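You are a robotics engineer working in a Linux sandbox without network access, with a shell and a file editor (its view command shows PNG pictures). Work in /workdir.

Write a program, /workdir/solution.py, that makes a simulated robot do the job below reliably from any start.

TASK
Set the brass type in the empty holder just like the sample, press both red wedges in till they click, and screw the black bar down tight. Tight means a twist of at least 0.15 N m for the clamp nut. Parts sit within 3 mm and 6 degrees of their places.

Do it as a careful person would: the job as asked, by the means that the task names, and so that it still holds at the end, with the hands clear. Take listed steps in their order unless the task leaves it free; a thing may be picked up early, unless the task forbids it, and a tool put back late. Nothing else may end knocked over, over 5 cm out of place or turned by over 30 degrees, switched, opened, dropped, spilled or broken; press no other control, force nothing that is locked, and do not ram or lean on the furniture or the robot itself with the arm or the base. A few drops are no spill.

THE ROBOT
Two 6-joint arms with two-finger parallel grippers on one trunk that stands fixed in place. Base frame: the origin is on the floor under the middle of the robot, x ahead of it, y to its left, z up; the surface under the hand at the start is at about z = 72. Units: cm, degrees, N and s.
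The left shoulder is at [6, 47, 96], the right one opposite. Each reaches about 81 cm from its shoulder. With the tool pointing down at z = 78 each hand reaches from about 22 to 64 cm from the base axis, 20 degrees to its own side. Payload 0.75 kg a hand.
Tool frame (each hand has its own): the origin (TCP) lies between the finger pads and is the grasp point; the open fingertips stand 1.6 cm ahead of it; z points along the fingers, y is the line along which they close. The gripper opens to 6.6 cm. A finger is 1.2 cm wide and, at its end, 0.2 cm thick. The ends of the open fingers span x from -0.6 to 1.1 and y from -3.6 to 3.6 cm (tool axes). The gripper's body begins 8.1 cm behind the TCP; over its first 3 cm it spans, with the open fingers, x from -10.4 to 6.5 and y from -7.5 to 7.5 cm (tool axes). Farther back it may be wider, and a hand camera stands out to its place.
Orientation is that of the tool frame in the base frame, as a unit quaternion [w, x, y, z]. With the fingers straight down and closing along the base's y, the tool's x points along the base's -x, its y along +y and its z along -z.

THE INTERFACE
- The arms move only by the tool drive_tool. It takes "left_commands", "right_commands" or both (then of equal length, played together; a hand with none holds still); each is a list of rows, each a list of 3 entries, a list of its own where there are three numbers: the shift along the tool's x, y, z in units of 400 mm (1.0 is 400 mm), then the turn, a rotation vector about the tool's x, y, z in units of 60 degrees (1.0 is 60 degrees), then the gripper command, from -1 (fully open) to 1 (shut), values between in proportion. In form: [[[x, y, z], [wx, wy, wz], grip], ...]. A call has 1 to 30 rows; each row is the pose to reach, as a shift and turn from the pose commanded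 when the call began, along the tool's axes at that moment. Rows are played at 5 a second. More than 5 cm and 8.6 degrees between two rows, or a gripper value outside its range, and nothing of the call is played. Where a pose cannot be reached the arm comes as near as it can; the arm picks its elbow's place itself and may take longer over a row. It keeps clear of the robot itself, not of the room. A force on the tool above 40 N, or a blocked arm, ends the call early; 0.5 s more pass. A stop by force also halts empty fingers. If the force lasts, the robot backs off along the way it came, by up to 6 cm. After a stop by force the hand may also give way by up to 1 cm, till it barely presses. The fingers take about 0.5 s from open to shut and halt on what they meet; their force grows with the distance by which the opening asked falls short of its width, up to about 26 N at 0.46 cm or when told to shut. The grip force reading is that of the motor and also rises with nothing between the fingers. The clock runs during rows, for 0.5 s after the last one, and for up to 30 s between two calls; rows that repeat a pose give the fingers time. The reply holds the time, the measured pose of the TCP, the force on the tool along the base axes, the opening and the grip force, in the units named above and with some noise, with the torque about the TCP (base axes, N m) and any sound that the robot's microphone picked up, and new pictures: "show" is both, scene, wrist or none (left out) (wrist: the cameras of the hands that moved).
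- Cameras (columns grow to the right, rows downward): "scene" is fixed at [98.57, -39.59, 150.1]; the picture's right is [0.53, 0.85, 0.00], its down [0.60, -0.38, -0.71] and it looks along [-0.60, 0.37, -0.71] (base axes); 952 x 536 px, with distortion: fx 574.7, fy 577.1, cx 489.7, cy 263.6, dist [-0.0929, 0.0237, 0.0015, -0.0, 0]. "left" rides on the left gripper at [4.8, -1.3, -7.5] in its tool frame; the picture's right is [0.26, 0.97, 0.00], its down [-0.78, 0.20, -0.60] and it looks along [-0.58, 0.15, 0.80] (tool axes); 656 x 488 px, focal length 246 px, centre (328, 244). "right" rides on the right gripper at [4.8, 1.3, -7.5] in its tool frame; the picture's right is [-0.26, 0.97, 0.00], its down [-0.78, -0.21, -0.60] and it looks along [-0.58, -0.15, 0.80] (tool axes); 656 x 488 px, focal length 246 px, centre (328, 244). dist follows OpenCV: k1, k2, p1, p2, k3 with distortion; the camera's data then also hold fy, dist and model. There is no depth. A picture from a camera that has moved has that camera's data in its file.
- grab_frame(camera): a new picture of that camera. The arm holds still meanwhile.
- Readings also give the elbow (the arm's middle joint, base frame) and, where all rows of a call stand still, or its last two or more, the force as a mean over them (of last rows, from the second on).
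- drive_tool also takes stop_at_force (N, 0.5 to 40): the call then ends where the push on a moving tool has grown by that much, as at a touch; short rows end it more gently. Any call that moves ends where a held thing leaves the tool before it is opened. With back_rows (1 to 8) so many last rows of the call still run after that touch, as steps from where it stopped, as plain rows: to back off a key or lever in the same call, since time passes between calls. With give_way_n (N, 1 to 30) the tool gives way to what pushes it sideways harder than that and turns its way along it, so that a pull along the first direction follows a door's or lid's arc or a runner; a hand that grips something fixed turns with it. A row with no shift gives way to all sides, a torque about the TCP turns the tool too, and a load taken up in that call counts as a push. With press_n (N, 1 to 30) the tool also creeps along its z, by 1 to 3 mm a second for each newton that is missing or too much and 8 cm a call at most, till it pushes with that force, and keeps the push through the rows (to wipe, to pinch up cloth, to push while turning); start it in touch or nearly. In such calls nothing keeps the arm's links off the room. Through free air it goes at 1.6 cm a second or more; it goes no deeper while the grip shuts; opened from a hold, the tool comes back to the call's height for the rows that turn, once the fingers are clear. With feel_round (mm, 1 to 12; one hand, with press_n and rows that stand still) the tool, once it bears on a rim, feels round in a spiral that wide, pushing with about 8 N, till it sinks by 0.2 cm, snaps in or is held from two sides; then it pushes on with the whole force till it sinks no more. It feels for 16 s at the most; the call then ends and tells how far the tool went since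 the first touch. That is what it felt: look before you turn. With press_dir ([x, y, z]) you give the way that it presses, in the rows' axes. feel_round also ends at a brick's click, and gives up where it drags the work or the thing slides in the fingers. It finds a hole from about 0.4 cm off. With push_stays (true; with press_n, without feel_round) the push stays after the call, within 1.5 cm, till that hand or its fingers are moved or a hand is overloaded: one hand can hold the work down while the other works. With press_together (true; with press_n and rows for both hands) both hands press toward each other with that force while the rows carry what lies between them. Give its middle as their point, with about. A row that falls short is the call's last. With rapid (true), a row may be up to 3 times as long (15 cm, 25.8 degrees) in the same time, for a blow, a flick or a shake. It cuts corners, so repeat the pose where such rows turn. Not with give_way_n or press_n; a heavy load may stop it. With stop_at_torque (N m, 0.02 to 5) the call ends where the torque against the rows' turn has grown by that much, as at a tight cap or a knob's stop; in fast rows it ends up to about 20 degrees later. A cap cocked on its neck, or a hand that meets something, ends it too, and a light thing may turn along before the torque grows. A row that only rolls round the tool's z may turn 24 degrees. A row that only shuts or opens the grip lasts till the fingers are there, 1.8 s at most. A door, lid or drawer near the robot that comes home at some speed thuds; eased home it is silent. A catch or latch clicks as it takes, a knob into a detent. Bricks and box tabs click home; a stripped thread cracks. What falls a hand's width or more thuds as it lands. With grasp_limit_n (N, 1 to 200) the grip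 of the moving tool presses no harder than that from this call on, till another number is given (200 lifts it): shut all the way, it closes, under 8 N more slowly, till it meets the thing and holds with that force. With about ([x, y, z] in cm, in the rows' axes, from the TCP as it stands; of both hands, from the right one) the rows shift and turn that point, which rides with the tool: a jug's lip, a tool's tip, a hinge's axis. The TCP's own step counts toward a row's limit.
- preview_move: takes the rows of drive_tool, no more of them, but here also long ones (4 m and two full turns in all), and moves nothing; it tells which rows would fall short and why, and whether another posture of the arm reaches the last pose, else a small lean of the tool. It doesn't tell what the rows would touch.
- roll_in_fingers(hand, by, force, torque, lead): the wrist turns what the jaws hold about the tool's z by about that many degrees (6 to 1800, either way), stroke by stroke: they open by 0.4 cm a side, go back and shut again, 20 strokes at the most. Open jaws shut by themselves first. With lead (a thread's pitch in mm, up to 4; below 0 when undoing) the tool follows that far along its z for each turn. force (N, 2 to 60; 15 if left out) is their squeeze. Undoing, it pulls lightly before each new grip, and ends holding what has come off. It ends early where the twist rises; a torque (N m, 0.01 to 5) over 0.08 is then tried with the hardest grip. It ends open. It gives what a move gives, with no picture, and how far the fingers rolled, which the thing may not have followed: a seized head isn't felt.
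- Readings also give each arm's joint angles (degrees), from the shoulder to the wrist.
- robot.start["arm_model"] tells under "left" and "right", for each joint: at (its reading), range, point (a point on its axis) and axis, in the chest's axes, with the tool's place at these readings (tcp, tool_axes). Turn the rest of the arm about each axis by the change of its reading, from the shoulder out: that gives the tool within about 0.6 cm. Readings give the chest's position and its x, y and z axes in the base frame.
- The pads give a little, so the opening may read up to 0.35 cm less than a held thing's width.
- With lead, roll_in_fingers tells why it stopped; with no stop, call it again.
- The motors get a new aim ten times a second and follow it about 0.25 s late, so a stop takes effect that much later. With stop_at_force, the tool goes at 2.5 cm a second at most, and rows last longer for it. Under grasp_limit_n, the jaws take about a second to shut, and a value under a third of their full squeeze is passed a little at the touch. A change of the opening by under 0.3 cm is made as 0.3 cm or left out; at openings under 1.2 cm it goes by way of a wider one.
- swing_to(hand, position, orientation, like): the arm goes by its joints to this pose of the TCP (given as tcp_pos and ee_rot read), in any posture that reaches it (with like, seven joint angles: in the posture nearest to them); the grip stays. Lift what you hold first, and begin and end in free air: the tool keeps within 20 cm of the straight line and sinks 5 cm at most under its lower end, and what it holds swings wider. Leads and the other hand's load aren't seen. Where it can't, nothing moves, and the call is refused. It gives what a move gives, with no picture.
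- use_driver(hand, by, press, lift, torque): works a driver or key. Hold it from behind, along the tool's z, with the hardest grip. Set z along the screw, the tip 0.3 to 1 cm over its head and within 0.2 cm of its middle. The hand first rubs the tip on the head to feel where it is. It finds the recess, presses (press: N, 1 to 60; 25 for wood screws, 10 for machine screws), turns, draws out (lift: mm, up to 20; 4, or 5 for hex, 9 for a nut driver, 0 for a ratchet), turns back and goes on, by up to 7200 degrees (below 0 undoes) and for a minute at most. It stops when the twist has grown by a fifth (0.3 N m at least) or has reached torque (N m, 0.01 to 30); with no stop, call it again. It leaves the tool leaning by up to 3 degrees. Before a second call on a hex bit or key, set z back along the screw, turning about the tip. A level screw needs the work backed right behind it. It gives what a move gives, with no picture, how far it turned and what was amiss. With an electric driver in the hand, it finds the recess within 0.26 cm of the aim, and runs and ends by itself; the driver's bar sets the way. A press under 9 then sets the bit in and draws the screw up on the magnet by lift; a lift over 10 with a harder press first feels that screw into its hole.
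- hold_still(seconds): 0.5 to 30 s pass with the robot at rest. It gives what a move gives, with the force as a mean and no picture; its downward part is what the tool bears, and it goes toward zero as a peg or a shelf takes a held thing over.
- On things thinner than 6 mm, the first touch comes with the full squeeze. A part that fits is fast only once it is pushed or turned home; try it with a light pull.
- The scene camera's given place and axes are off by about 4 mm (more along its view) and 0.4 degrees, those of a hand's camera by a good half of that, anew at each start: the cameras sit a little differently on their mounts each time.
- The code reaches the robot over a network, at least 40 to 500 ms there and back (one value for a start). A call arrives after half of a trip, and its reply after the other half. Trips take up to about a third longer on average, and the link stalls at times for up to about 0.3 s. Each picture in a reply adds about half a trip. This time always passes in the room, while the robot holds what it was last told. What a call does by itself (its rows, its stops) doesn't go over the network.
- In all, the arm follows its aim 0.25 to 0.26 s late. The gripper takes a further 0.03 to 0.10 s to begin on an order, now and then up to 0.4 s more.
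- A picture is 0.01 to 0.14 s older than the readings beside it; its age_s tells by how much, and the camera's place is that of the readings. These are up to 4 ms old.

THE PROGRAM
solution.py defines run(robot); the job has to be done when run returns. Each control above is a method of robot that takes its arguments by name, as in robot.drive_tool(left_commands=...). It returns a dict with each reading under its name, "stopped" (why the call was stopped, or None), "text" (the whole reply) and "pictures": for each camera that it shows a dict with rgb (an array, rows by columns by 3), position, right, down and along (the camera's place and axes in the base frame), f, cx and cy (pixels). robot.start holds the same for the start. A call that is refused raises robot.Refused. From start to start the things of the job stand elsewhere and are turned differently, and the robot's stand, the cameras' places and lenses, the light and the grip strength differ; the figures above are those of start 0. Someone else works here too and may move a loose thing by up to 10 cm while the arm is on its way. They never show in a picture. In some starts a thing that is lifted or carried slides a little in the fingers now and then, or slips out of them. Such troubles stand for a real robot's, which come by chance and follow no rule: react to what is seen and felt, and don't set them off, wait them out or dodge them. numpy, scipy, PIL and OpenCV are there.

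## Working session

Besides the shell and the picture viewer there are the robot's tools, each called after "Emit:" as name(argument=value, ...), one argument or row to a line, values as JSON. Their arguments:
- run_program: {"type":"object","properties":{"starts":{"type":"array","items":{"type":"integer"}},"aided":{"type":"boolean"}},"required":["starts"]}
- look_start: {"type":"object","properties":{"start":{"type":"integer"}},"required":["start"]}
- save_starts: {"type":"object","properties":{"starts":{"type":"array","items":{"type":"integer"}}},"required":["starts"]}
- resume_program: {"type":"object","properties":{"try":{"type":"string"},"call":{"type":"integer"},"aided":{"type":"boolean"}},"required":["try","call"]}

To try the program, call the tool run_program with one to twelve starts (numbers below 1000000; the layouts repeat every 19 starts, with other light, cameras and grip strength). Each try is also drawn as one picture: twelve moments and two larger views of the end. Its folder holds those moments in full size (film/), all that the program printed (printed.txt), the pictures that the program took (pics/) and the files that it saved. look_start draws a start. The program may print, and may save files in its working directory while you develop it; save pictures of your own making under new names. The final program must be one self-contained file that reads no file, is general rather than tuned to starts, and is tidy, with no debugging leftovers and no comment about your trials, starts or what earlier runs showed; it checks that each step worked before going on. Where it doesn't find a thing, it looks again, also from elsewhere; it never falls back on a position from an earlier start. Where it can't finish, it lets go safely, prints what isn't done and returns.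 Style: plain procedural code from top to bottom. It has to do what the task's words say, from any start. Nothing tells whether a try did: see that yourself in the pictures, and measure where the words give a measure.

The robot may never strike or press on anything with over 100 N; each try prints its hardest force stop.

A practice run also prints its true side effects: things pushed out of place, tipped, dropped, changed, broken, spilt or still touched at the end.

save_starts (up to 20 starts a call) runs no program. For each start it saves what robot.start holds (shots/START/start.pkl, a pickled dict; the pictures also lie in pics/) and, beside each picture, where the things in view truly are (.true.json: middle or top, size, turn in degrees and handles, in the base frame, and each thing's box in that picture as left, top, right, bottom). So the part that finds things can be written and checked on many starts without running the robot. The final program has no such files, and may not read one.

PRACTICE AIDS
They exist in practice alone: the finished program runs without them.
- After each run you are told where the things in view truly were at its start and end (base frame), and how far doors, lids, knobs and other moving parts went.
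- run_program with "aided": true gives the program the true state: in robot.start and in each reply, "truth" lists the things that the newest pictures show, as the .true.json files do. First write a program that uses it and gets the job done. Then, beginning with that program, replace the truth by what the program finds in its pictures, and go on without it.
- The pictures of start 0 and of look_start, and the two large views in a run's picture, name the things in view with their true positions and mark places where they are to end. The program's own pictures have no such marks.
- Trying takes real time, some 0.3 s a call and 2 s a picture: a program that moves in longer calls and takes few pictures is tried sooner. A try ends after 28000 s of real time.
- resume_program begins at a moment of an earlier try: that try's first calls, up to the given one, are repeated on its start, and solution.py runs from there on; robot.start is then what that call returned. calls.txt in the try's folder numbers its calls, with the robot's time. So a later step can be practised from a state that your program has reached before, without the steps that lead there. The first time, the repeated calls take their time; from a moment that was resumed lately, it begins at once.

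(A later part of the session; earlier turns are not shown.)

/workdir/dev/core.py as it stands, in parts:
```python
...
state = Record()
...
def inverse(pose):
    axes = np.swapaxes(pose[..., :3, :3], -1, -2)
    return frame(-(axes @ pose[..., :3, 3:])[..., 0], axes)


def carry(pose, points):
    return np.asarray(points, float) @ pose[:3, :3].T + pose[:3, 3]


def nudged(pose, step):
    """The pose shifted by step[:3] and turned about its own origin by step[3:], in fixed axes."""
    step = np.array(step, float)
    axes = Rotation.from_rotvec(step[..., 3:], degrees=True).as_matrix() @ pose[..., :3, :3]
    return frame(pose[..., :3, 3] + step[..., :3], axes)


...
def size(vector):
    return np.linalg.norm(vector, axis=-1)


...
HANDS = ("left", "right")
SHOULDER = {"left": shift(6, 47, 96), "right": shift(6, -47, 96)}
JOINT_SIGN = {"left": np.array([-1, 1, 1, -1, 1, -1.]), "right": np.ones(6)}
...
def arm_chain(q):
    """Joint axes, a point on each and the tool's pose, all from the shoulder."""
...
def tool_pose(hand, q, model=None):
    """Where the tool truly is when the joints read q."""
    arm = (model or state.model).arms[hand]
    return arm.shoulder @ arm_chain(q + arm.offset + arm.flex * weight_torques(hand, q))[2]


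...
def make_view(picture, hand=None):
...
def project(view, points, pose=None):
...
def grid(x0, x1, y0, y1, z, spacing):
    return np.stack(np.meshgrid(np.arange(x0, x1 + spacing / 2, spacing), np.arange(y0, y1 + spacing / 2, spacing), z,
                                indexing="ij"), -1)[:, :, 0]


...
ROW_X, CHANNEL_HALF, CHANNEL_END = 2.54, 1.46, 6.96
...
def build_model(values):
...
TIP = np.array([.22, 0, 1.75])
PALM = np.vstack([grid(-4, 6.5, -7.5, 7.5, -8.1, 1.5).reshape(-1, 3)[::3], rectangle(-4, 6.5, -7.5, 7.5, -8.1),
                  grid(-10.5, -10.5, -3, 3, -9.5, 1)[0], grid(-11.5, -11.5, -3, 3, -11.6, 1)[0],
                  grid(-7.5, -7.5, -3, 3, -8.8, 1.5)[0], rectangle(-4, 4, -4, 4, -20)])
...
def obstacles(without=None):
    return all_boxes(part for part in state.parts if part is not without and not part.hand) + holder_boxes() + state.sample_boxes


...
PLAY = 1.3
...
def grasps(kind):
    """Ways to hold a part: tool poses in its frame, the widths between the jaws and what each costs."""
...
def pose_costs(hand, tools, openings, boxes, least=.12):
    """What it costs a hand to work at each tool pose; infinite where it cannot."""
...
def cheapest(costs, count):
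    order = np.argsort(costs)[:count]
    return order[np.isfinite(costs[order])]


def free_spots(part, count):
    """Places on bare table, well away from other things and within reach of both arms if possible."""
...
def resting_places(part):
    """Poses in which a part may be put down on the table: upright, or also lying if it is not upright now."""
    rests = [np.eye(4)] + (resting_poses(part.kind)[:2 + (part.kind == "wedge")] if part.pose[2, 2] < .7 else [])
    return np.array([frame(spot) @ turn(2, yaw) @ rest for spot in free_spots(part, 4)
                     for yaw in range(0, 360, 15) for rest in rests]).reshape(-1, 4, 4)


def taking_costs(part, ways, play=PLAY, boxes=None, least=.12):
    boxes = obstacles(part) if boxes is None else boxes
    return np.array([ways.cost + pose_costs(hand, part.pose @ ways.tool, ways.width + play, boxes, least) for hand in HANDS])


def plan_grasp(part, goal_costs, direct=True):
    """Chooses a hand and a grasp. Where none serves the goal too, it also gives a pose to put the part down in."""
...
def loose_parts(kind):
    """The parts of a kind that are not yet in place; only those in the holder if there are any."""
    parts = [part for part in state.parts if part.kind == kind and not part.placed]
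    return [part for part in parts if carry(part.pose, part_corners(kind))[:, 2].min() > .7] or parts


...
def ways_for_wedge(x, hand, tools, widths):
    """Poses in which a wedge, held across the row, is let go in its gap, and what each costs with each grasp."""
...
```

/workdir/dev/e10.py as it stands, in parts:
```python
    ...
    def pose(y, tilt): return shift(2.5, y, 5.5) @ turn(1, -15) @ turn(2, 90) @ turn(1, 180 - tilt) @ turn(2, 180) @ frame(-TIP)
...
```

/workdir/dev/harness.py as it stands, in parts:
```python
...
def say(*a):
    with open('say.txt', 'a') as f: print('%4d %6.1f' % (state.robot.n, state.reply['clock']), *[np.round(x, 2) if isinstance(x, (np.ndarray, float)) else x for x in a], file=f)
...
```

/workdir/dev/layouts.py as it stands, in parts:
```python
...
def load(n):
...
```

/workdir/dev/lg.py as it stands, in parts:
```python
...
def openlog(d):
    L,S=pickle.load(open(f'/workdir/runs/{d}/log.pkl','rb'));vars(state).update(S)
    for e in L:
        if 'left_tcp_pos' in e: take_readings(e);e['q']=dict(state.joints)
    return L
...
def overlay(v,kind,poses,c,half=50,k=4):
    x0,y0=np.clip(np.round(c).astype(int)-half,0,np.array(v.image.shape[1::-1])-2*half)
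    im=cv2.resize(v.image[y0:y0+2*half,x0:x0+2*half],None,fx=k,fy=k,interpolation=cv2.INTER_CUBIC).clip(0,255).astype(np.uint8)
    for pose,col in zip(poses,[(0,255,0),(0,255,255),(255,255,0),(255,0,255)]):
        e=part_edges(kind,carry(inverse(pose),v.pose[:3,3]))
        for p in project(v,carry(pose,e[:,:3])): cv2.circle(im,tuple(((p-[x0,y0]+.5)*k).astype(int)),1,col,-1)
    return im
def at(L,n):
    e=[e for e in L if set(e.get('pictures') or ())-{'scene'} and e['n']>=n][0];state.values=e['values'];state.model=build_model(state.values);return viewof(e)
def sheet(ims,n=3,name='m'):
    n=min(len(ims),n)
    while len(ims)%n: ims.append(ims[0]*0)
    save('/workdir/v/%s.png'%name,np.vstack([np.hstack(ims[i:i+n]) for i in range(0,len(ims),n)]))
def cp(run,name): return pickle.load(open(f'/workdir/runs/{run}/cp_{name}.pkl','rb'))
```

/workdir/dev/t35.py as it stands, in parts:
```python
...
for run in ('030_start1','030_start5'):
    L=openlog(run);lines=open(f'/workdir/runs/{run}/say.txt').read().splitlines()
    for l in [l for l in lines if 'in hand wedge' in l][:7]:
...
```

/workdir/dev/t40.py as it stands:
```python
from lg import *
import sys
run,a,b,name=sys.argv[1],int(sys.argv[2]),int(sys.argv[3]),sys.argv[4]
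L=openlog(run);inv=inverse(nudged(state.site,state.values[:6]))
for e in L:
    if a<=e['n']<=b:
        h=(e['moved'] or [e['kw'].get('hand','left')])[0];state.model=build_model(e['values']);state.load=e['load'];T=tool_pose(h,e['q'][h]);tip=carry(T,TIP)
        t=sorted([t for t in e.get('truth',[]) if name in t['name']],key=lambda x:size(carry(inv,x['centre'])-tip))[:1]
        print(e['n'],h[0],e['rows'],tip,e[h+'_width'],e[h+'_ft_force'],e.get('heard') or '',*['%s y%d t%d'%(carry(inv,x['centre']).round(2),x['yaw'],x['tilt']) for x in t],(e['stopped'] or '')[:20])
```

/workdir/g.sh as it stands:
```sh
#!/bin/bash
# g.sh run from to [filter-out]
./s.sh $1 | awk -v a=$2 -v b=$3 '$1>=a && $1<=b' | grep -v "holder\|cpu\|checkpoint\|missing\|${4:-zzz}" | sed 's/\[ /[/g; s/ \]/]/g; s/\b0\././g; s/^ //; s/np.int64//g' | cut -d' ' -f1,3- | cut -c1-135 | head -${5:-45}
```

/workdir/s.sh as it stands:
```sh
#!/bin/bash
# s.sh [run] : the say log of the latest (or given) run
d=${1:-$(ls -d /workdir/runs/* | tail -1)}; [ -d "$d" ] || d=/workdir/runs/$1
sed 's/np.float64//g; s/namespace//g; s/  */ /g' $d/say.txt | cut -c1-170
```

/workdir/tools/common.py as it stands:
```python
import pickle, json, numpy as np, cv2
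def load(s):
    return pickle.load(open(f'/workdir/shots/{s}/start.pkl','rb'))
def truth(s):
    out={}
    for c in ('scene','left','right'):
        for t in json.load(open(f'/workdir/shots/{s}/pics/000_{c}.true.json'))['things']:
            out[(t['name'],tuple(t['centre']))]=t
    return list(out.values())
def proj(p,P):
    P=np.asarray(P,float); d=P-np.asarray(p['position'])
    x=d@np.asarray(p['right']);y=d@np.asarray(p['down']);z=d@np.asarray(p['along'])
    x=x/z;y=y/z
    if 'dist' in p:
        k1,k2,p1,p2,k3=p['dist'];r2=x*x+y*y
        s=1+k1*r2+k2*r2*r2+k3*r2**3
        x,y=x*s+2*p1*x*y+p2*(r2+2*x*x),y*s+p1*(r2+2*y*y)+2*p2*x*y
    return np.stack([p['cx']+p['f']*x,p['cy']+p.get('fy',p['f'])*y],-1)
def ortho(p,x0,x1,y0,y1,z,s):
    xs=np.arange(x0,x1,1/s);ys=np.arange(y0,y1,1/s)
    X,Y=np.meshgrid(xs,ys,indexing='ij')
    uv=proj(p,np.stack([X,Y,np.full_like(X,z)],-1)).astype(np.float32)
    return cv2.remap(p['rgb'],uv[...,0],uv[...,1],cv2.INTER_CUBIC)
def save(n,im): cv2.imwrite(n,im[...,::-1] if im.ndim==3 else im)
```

```bash
cd /workdir; ./g.sh 032_start16 30 78; cd dev; python t40.py 032_start14 343 358 wedge | sed 's/  */ /g' | cut -c1-120; cat > t42.py <<'E'
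from lg import *
core.say=lambda *a:None
ims=[]
for run,n,p in (('032_start16',29,None),('032_start16',55,None),('032_start14',377,(2.54,6.1,2.5))):
    L=openlog(run);v=at(L,n);ims.append(overlay(v,'wedge',[],project(v,carry(tool_pose(v.hand,v.joints),TIP) if p is None else np.array(p)),66,3))
sheet(ims,3)
L=openlog('032_start5');S=cp('032_start5','s14');vars(state).update(S)
print([(p.kind,p.pose[:3,3],p.up,p.pose[:3,2]) for p in state.parts if p.kind in('wedge','nut','bar') and not p.placed])
E
python t42.py
```

```text
35 STEP 2 setting the K
35 plan K left 8.46 [-9.31 40.5 -. -.01 .04 -72.61] tilt 22.47 w 2.0 [-9. 1. . -. -. -90.]
39 settled 0 [-.2 -.02 -.1]
43 in hand K .83 1.94 [-.03 .01 .13 .54 -.3 -.51]
46 plan K right 4.47 [-9.1 .89 . -. -. -90.] tilt 37.5 w 2.0 False
51 settled 1 [-.07 -.08 -.09]
55 in hand K .8 1.94 [.11 -.02 .1 -.4 7.47 -.08]
55 way 0 (yaw=(-90.0), lean=-16, start=(-5.3100000000000005), rest=(-9), short=0) inf
56 TROUBLE a pose is out of reach
64 plan K right 4.49 [-9.01 1.07 . -. -. -165.] tilt 37.5 w 2.0 False
67 settled 0 [.08 -.02 .14]
72 in hand K .85 1.94 [.1 -.02 .06 .16 6.33 .02]
72 way 0 (yaw=(-90.0), lean=-24, start=(-5.3100000000000005), rest=(-9), short=0) inf
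73 TROUBLE a pose is out of reach
343 l 5 [2.13 6.82 3.97] 2.0 [-2.7, 1.7, 0.7] [1.7 6.65 4.1 ] y89 t18 
344 l 7 [2.09 6.17 4.11] 2.0 [-2.2, 5.1, -0.5] [1.71 5.95 4.2 ] y90 t18 
345 l 5 [2.06 6.17 3.02] 2.0 [-1.3, 1.6, 1.0] [1.71 6.06 3.1 ] y89 t18 
346 l 3 [2.08 6.15 3.06] 2.7 [-2.9, 1.1, 1.2] [2.21 6.16 2.8 ] y96 t22 
347 l 5 [2.06 6.24 6.28] 2.7 [4.1, -2.5, -2.5] [2.21 6.16 2.8 ] y96 t20 
348 l 15 [3.12 6.15 7.05] 6.6 [-0.8, 0.1, 0.3] [2.21 6.16 2.8 ] y96 t20 
349 l 1 [3.11 6.15 7.02] 6.6 [-1.8, 0.5, 1.3] [2.21 6.16 2.8 ] y96 t20 
350 l 3 [3.09 6.15 6.97] 0.0 [0.6, 1.3, 0.6] [2.21 6.16 2.8 ] y96 t20 
351 l 5 [3.27 5.9 4.96] 0.0 [-1.4, 1.0, 1.1] [2.21 6.16 2.8 ] y96 t20 
352 l 3 [3.18 6.02 4.58] 0.0 [-0.1, 0.5, 0.4] [2.21 6.16 2.8 ] y96 t20 
353 l 3 [2.97 5.93 4.5 ] 0.0 [1.3, 0.2, -0.6] [2.21 6.16 2.8 ] y96 t20 
354 l 3 [3.13 6. 4.55] 0.0 [2.6, -1.6, -1.1] [2.21 6.16 2.8 ] y96 t20 
355 l 3 [3.17 6.01 4.55] 0.0 [2.5, -2.4, -1.1] [2.21 6.16 2.8 ] y96 t20 
356 l 5 [3.03 6.05 4.11] 0.0 [-1.2, 1.5, 5.0] [2.21 6.16 2.8 ] y96 t21 
357 l 5 [3.05 6.06 4.07] 0.0 [-2.2, 2.0, 11.1] [2.21 6.16 2.8 ] y96 t21 
358 l 6 [3.03 6.08 4.08] 0.0 [1.8, -1.3, 11.7] [2.21 6.16 2.8 ] y96 t21 
[('nut', array([ -3.73, -19.25,   0.  ]), array([0., 0., 0.]), array([-0., -0.,  1.])), ('nut', array([ -4.46, -34.14,   0.  ]), array([0., 0., 0.]), array([-0.,  0.,  1.])), ('wedge', array([-10.71,  -5.07,   0.8 ]), array([ 0.37, -0.24,  0.  ]), array([ 0.84, -0.54,  0.  ])), ('bar', array([ -9.69, -26.55,  -0.01]), array([0., 0., 0.]), array([ 0., -0.,  1.]))]
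```

View /workdir/v/m.png

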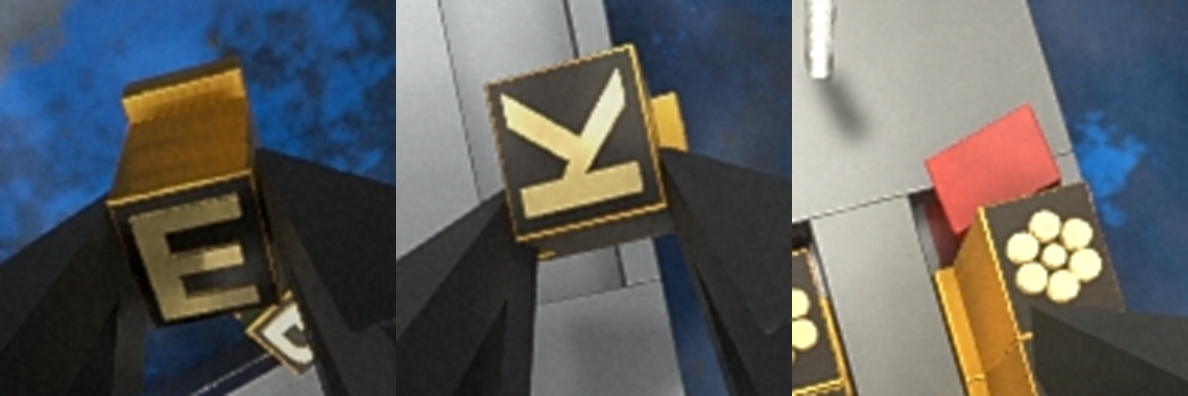

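```bash
cd /workdir/dev; python t40.py 032_start16 25 29 "r e type" | sed 's/  */ /g' | cut -c1-120;python t40.py 032_start16 51 55 "r k type" | sed 's/  */ /g' | cut -c1-120; cat > t44.py <<'E'
from lg import *
import sys
for run in sys.argv[1:]:
    L=openlog(run);inv=inverse(nudged(state.site,state.values[:6]))
    says=open(f'/workdir/runs/{run}/say.txt').read().split('\n')
    for i,l in enumerate(says):
        if 'packed' in l:
            n=int(says[i+1].split()[0]);out=[]
            for e in L:
                if n<=e['n']<=n+2:
                    h=e['moved'][0];state.model=build_model(e['values']);state.load=e['load'];tip=carry(tool_pose(h,e['q'][h]),TIP)
                    t=min([t for t in e['truth'] if 'wedge' in t['name']],key=lambda x:size(carry(inv,x['centre'])-tip))
                    out.append('%s y%d t%d'%(np.array(t['centre']),t['yaw'],t['tilt']))
            print(run,n,*out)
E
python t44.py 032_start0 032_start1 032_start5 032_start6 032_start16 032_start14| sed 's/  */ /g'; cat > t45.py <<'E'
from lg import *
import sys
# swing of held types as seen in hand, with grasp width and grip force
for run in sys.argv[1:]:
    L=openlog(run);says=open(f'/workdir/runs/{run}/say.txt').read().split('\n');out=[]
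    for l in says:
        if 'in hand' in l and 'bar' not in l and 'wedge' not in l:
            v=np.array(l[l.index('[')+1:l.index(']')].split(),float);out.append('%.0f'%v[4])
    print(run,'grip',max(max(e['left_grasp_force'],e['right_grasp_force']) for e in L),*out)
E
python t45.py 032_start{0,1,4,5,6,9,14,16}
```

```text
25 r 3 [ 3.64 -15. 1.95] 2.7 [-1.6, -1.3, 1.5] [ 3.28 -15.2 1.68] y-166 t0 
26 r 4 [ 3.65 -15.04 1.95] 1.74 [-1.4, -1.1, 2.0] [ 3.38 -15.3 1.88] y-175 t17 
27 r 6 [ 3.56 -15. 7.7 ] 1.74 [1.9, 1.5, -2.3] [ 3.18 -15.3 7.68] y-175 t17 
28 r 14 [-13.15 -4.14 7.7 ] 1.74 [3.1, 2.7, -2.2] [-13.47 -4.52 7.57] y-100 t17 
29 r 1 [-13.16 -4.14 7.7 ] 1.74 [3.0, 2.2, -2.0] [-13.57 -4.52 7.67] y-100 t17 
51 r 3 [-9.16 0.54 2.23] 3.31 [1.1, 1.2, 0.0] [-9.44 0.66 1.77] y-90 t0 
52 r 4 [-9.15 0.52 2.19] 1.94 [1.5, 1.1, 1.3] [-9.44 0.76 1.77] y-91 t0 
53 r 6 [-9.29 0.48 7.84] 1.94 [1.7, 1.5, -2.8] [-9.64 0.66 7.37] y-91 t0 
54 r 7 [ 2.67 -5.98 8.43] 1.94 [-4.7, -1.4, -0.7] [ 2.43 -5.7 8.08] y-90 t16 
55 r 1 [ 2.68 -5.98 8.44] 1.94 [-4.4, -2.1, 0.3] [ 2.43 -5.7 8.08] y-90 t16 
032_start0 300 [55. 4.9 75.8] y90 t6 [55. 5.1 74.5] y90 t0 [55. 5.1 74.5] y90 t0
032_start0 341 [50. 5.2 74.7] y90 t0 [50. 5.1 74.5] y91 t0 [50. 5.1 74.5] y91 t0
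032_start1 238 [50.1 5.1 74.7] y89 t0 [50.1 5.1 74.5] y89 t0 [50.1 5.1 74.5] y89 t0
032_start5 279 [55. 10. 74.8] y90 t1 [55. 10.1 74.5] y88 t0 [55. 10.1 74.5] y89 t0
032_start6 239 [49.9 9.9 74.8] y90 t0 [50. 10.1 74.5] y90 t0 [50. 10.1 74.5] y90 t0
032_start6 275 [45. 10.1 74.6] y90 t0 [45. 10.1 74.5] y90 t0 [45. 10.1 74.5] y90 t0
032_start16 405 [59.8 5. 75.1] y89 t12 [60. 5.1 74.5] y88 t0 [60.1 5.1 74.5] y91 t0
032_start16 441 [55. 5.1 74.6] y90 t1 [55. 5.1 74.5] y90 t0 [55. 5.1 74.5] y90 t0
032_start14 345 [59.6 5. 75. ] y89 t18 [60.1 5.1 74.7] y96 t22 [60.1 5.1 74.7] y96 t20
032_start0 grip 26.9 -5 1 0 -1 -0 -0 -0 -0 7 5 -0 -0 1
032_start1 grip 28.8 0 1 0 0 -1 0 -0 -3 0 -0 1 1
032_start4 grip 25.6 0 -0 0 -0 0 -0 0 -3
032_start5 grip 24.6 -1 -2 0 1 0 -1 1 0 -1 0 0 -0 1
032_start6 grip 33.8 -1 0 -0 -1 0 0 -1 0 -1 -0 -0
032_start9 grip 33.4 -1 0
032_start14 grip 33.7 -15 -0 1 -0 -0 0 -0 -0 -1 -0 0 -0 -3 4 -1
032_start16 grip 24.8 -0 -0 7 6 7 -0 0 -1 0 0 0 -0 -0 -0 -1 0 -1
```

```bash
cd /workdir; ./g.sh 032_start0 294 302; cd dev; cat > t46.py <<'E'
from lg import *
import glob
q=np.array([61,24,122,-78,24,-61.]);a,p,T=arm_chain(q);S=SHOULDER['right'];print(carry(S,p[2]),carry(S,p[3]),(S@T)[:3,3],(S@T)[:3,:3].T, carry(S@T,PALM).min(0))
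rows=[]
for r in sorted(glob.glob('/workdir/runs/03[0-2]*')):
    L,St=pickle.load(open(r+'/log.pkl','rb'))
    for e in L:
        for h in e['moved']:
            q=np.delete(e[h+'_joint angles'],2)*JOINT_SIGN[h];a,p,T=arm_chain(q);w=carry(SHOULDER[h],p[3]);rows.append([*w,*carry(SHOULDER[h],p[2]),'body' in e['text']])
rows=np.array(rows);o=np.argsort(size(rows[:,:2]));print(np.unique(rows[o[:60]].round(0),axis=0))
E
python t46.py | sed 's/  */ /g'
```

```text
300 settled 7 [.1 -.14 .95]
302 finger left .72 tilt 22.5 [-38.89 60.74 48.38 -6.26 50.73 -33.55]
[ 14.57 -31.53 120.97] [ 22.71 -16.86 96.09] [ 33.92 -13.01 80.02] [[ 0.79 0.16 0.59]
 [ 0.24 -0.97 -0.06]
 [ 0.56 0.19 -0.8 ]] [ 17.58 -22.47 81.28]
[[ 23. 0. 103. 14. 26. 116. 0.]
 [ 23. 11. 91. 16. 26. 116. 0.]
 [ 23. 11. 96. 15. 29. 119. 0.]
 [ 23. 11. 97. 15. 29. 119. 0.]
 [ 24. 6. 101. 15. -21. 109. 0.]
 [ 25. -10. 88. 18. -25. 113. 0.]
 [ 25. -10. 93. 16. -27. 117. 0.]
 [ 25. -10. 94. 16. -27. 117. 0.]
 [ 25. -3. 94. 16. 21. 109. 0.]
 [ 25. -3. 99. 16. 23. 112. 0.]
 [ 25. 1. 97. 16. 24. 114. 0.]
 [ 25. 1. 98. 15. 25. 115. 0.]
 [ 25. 2. 92. 16. 23. 112. 0.]
 [ 25. 2. 93. 16. 23. 112. 0.]
 [ 25. 2. 98. 15. 25. 115. 0.]
 [ 26. -3. 94. 16. 21. 109. 0.]
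 [ 26. -2. 94. 16. 21. 109. 0.]
 [ 26. -2. 98. 16. 23. 112. 0.]
 [ 26. -2. 99. 16. 23. 112. 0.]
 [ 26. 0. 86. 17. 21. 106. 0.]
 [ 26. 0. 86. 18. 21. 106. 0.]
 [ 26. -0. 92. 17. 22. 110. 0.]
 [ 26. 1. 103. 15. 26. 116. 0.]
 [ 27. 2. 87. 18. 21. 107. 0.]
 [ 27. 2. 87. 18. 21. 108. 0.]
 [ 27. 2. 92. 17. 23. 111. 0.]]
```

View /workdir/start0/pics/000_scene.png

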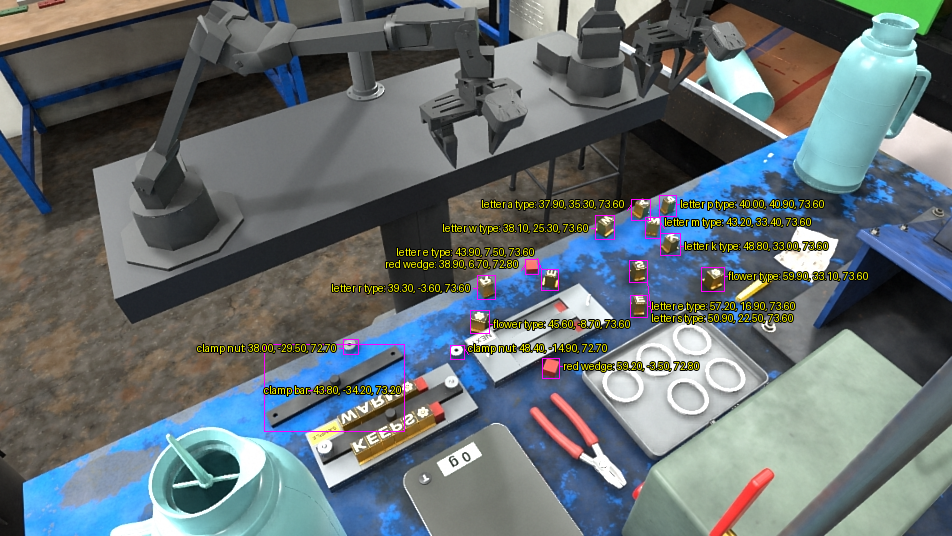

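```bash
cd /workdir/dev; cat > t46.py <<'E'
from lg import *
import glob,json
q=np.array([61,24,122,-78,24,-61.]);a,p,T=arm_chain(q);S=SHOULDER['right'];P=carry(S@T,PALM);print(P[np.argsort(P[:,0])[:5]])
st=pickle.load(open('/workdir/shots/0/start.pkl','rb'));v=make_view(st['pictures']['scene'])
for px in ((115,291),(93,171),(560,31),(660,92),(188,231)):
    g=grid(-30,40,-80,80,83.3,.25).reshape(-1,3);print(px,g[size(project(v,g)-px).argmin()])
rows=[]
for r in sorted(glob.glob('/workdir/runs/03[0-2]*')):
    L,St=pickle.load(open(r+'/log.pkl','rb'))
    for e in L:
        for h in e['moved']:
            q=np.delete(e[h+'_joint angles'],2)*JOINT_SIGN[h];P=carry(SHOULDER[h]@arm_chain(q)[2],PALM);P=P[P[:,2]<92]
            if len(P): rows.append([*P[P[:,0].argmin()],'body' in e['text']])
rows=np.array(rows);o=np.argsort(rows[:,0]);print(np.unique(rows[o[:30]].round(0),axis=0)[:12])
E
python t46.py | sed 's/  */ /g'
```

```text
[[ 17.58 -14.17 82.76]
 [ 17.83 -15.14 82.69]
 [ 18.07 -16.11 82.63]
 [ 18.31 -17.08 82.57]
 [ 18.55 -18.04 82.5 ]]
(115, 291) [ 15.25 -59.25 83.3 ]
(93, 171) [-23.75 -59.25 83.3 ]
(560, 31) [-25.25 61.25 83.3 ]
(660, 92) [15. 60.75 83.3 ]
(188, 231) [ 6.75 -45.5 83.3 ]
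[[ 17. -14. 83. 0.]
 [ 17. -14. 83. 1.]
 [ 17. 2. 90. 0.]
 [ 18. -14. 83. 0.]
 [ 18. -14. 83. 1.]
 [ 18. -5. 81. 0.]
 [ 18. -5. 86. 0.]
 [ 18. -4. 86. 0.]
 [ 18. -4. 87. 0.]
 [ 18. 1. 84. 0.]
 [ 18. 2. 80. 0.]
 [ 18. 2. 85. 0.]]
```

```bash
cd /workdir/dev; cat > t47.py <<'E'
from lg import *
core.say=lambda *a:None
vars(state).update(cp('032_start5','s14'))
p=loose_parts('wedge')[0];ways=grasps('wedge')
print(taking_costs(p,ways).min(1),[ways_for_wedge(-ROW_X,h,ways.tool,ways.width)[1].min() for h in HANDS],free_spots(p,4))
print([(s.kind,round(s.part.pose[1,3],2),round(s.y,2)) for s in state.slots])
E
python t47.py; cd ..; ./g.sh 032_start5 245 272 "settled"
```

```text
[0.47 0.27] [np.float64(0.3299956524653989), np.float64(8.762930639517055)] [array([-13.,  -3.,   0.]), array([-13.,   2.,   0.]), array([-11.,  -9.,   0.]), array([-13.,   7.,   0.])]
[('K', np.float64(-5.91), np.float64(-5.91)), ('E', np.float64(-3.96), np.float64(-3.96)), ('E', np.float64(-2.16), np.float64(-2.16)), ('P', np.float64(-0.31), np.float64(-0.31)), ('S', np.float64(1.64), np.float64(1.64)), ('flower', np.float64(3.89), np.float64(3.89)), ('W', np.float64(-5.59), np.float64(-5.61)), ('A', np.float64(-3.09), np.float64(-3.11)), ('R', np.float64(-0.83), np.float64(-0.86)), ('M', np.float64(1.48), np.float64(1.44)), ('flower', np.float64(3.93), np.float64(3.89))]
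249 inspected flower .8 [.08 .07 -.01] .24 [-.4 .3 .5 2.9 -.8 -.5]
249 STEP 13 pressing a wedge in
253 plan wedge right 5.92 [-15.49 -10.59 .79 -29.11 86.56 29.05] tilt .04 w 2.1 [-9.96 -11.6 .8 -110.4 29.58 110.4]
261 in hand wedge .68 2.01 [-.05 -.01 .03 -. -.01 .13]
264 plan wedge left 2.66 [-9.84 -11.39 .8 -110.4 29.58 110.4] tilt 52.5 w 2.1 False
```

```bash
cd /workdir/dev; cat >> t47.py <<'E'
g=lambda h,t,w:ways_for_wedge(-ROW_X,h,t,w)[1].min(0)
pl=plan_grasp(p,g);print(pl.cost,pl.stop)
print([(q.kind,q.placed,q.pose[:3,3].round(1)) for q in state.parts if q.kind=='wedge'])
E
python t47.py | tail -7; cd ..; ./g.sh 032_start5 283 300 "settled\|press"
```

```text
[0.47 0.27] [np.float64(0.3299956524653989), np.float64(8.762930639517055)] [array([-13.,  -3.,   0.]), array([-13.,   2.,   0.]), array([-11.,  -9.,   0.]), array([-13.,   7.,   0.])]
[('K', np.float64(-5.91), np.float64(-5.91)), ('E', np.float64(-3.96), np.float64(-3.96)), ('E', np.float64(-2.16), np.float64(-2.16)), ('P', np.float64(-0.31), np.float64(-0.31)), ('S', np.float64(1.64), np.float64(1.64)), ('flower', np.float64(3.89), np.float64(3.89)), ('W', np.float64(-5.59), np.float64(-5.61)), ('A', np.float64(-3.09), np.float64(-3.11)), ('R', np.float64(-0.83), np.float64(-0.86)), ('M', np.float64(1.48), np.float64(1.44)), ('flower', np.float64(3.93), np.float64(3.89))]
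inf None
[('wedge', False, array([-10.7,  -5.1,   0.8])), ('wedge', True, array([2.5, 6.1, 1.2]))]
298 TROUBLE no hand can get at the wedge
300 TROUBLE no hand can get at the wedge
```

```bash
cd /workdir/dev; cat > t47.py <<'E'
from lg import *
core.say=lambda *a:None
vars(state).update(cp('032_start5','s14'))
p=loose_parts('wedge')[0];ways=grasps('wedge');boxes=obstacles(p)
stops=resting_places(p);print(len(stops),p.pose[:3,:3].round(2))
def at_stops(hand, options, some):
    return pose_costs(hand, stops[:, None] @ options.tool[some], options.width[some] + PLAY, boxes) + options.cost[some]
fin=ways_for_wedge(-ROW_X,'left',ways.tool,ways.width)[1].min(0)
some=cheapest(fin+ways.cost+3*(ways.cost>.45),40);on=(at_stops('left',ways,some)+fin[some]).min(1);print(np.isfinite(on).reshape(-1,4).sum(0))
b=np.hstack([at_stops(h,ways,np.flatnonzero(ways.cost==0)) for h in HANDS]);f=np.isfinite(b).reshape(-1,4,b.shape[1]).any(0)
print(f.sum(1),(f[:,None]&f[None]).sum(2))
print(np.isfinite(fin).sum(),np.unique(np.degrees(np.arccos(-ways.tool[np.isfinite(fin),2,2])).round()))
E
python t47.py
```

```text
384 [[ 0.   -0.54  0.84]
 [ 0.   -0.84 -0.54]
 [ 1.    0.    0.  ]]
[88 88 25  0]
[112 112 112 112] [[112 112   8   8]
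 [112 112   8   8]
 [  8   8 112   8]
 [  8   8   8 112]]
144 [ 0.  7. 15. 22. 23. 30. 38. 45. 52. 53.]
```

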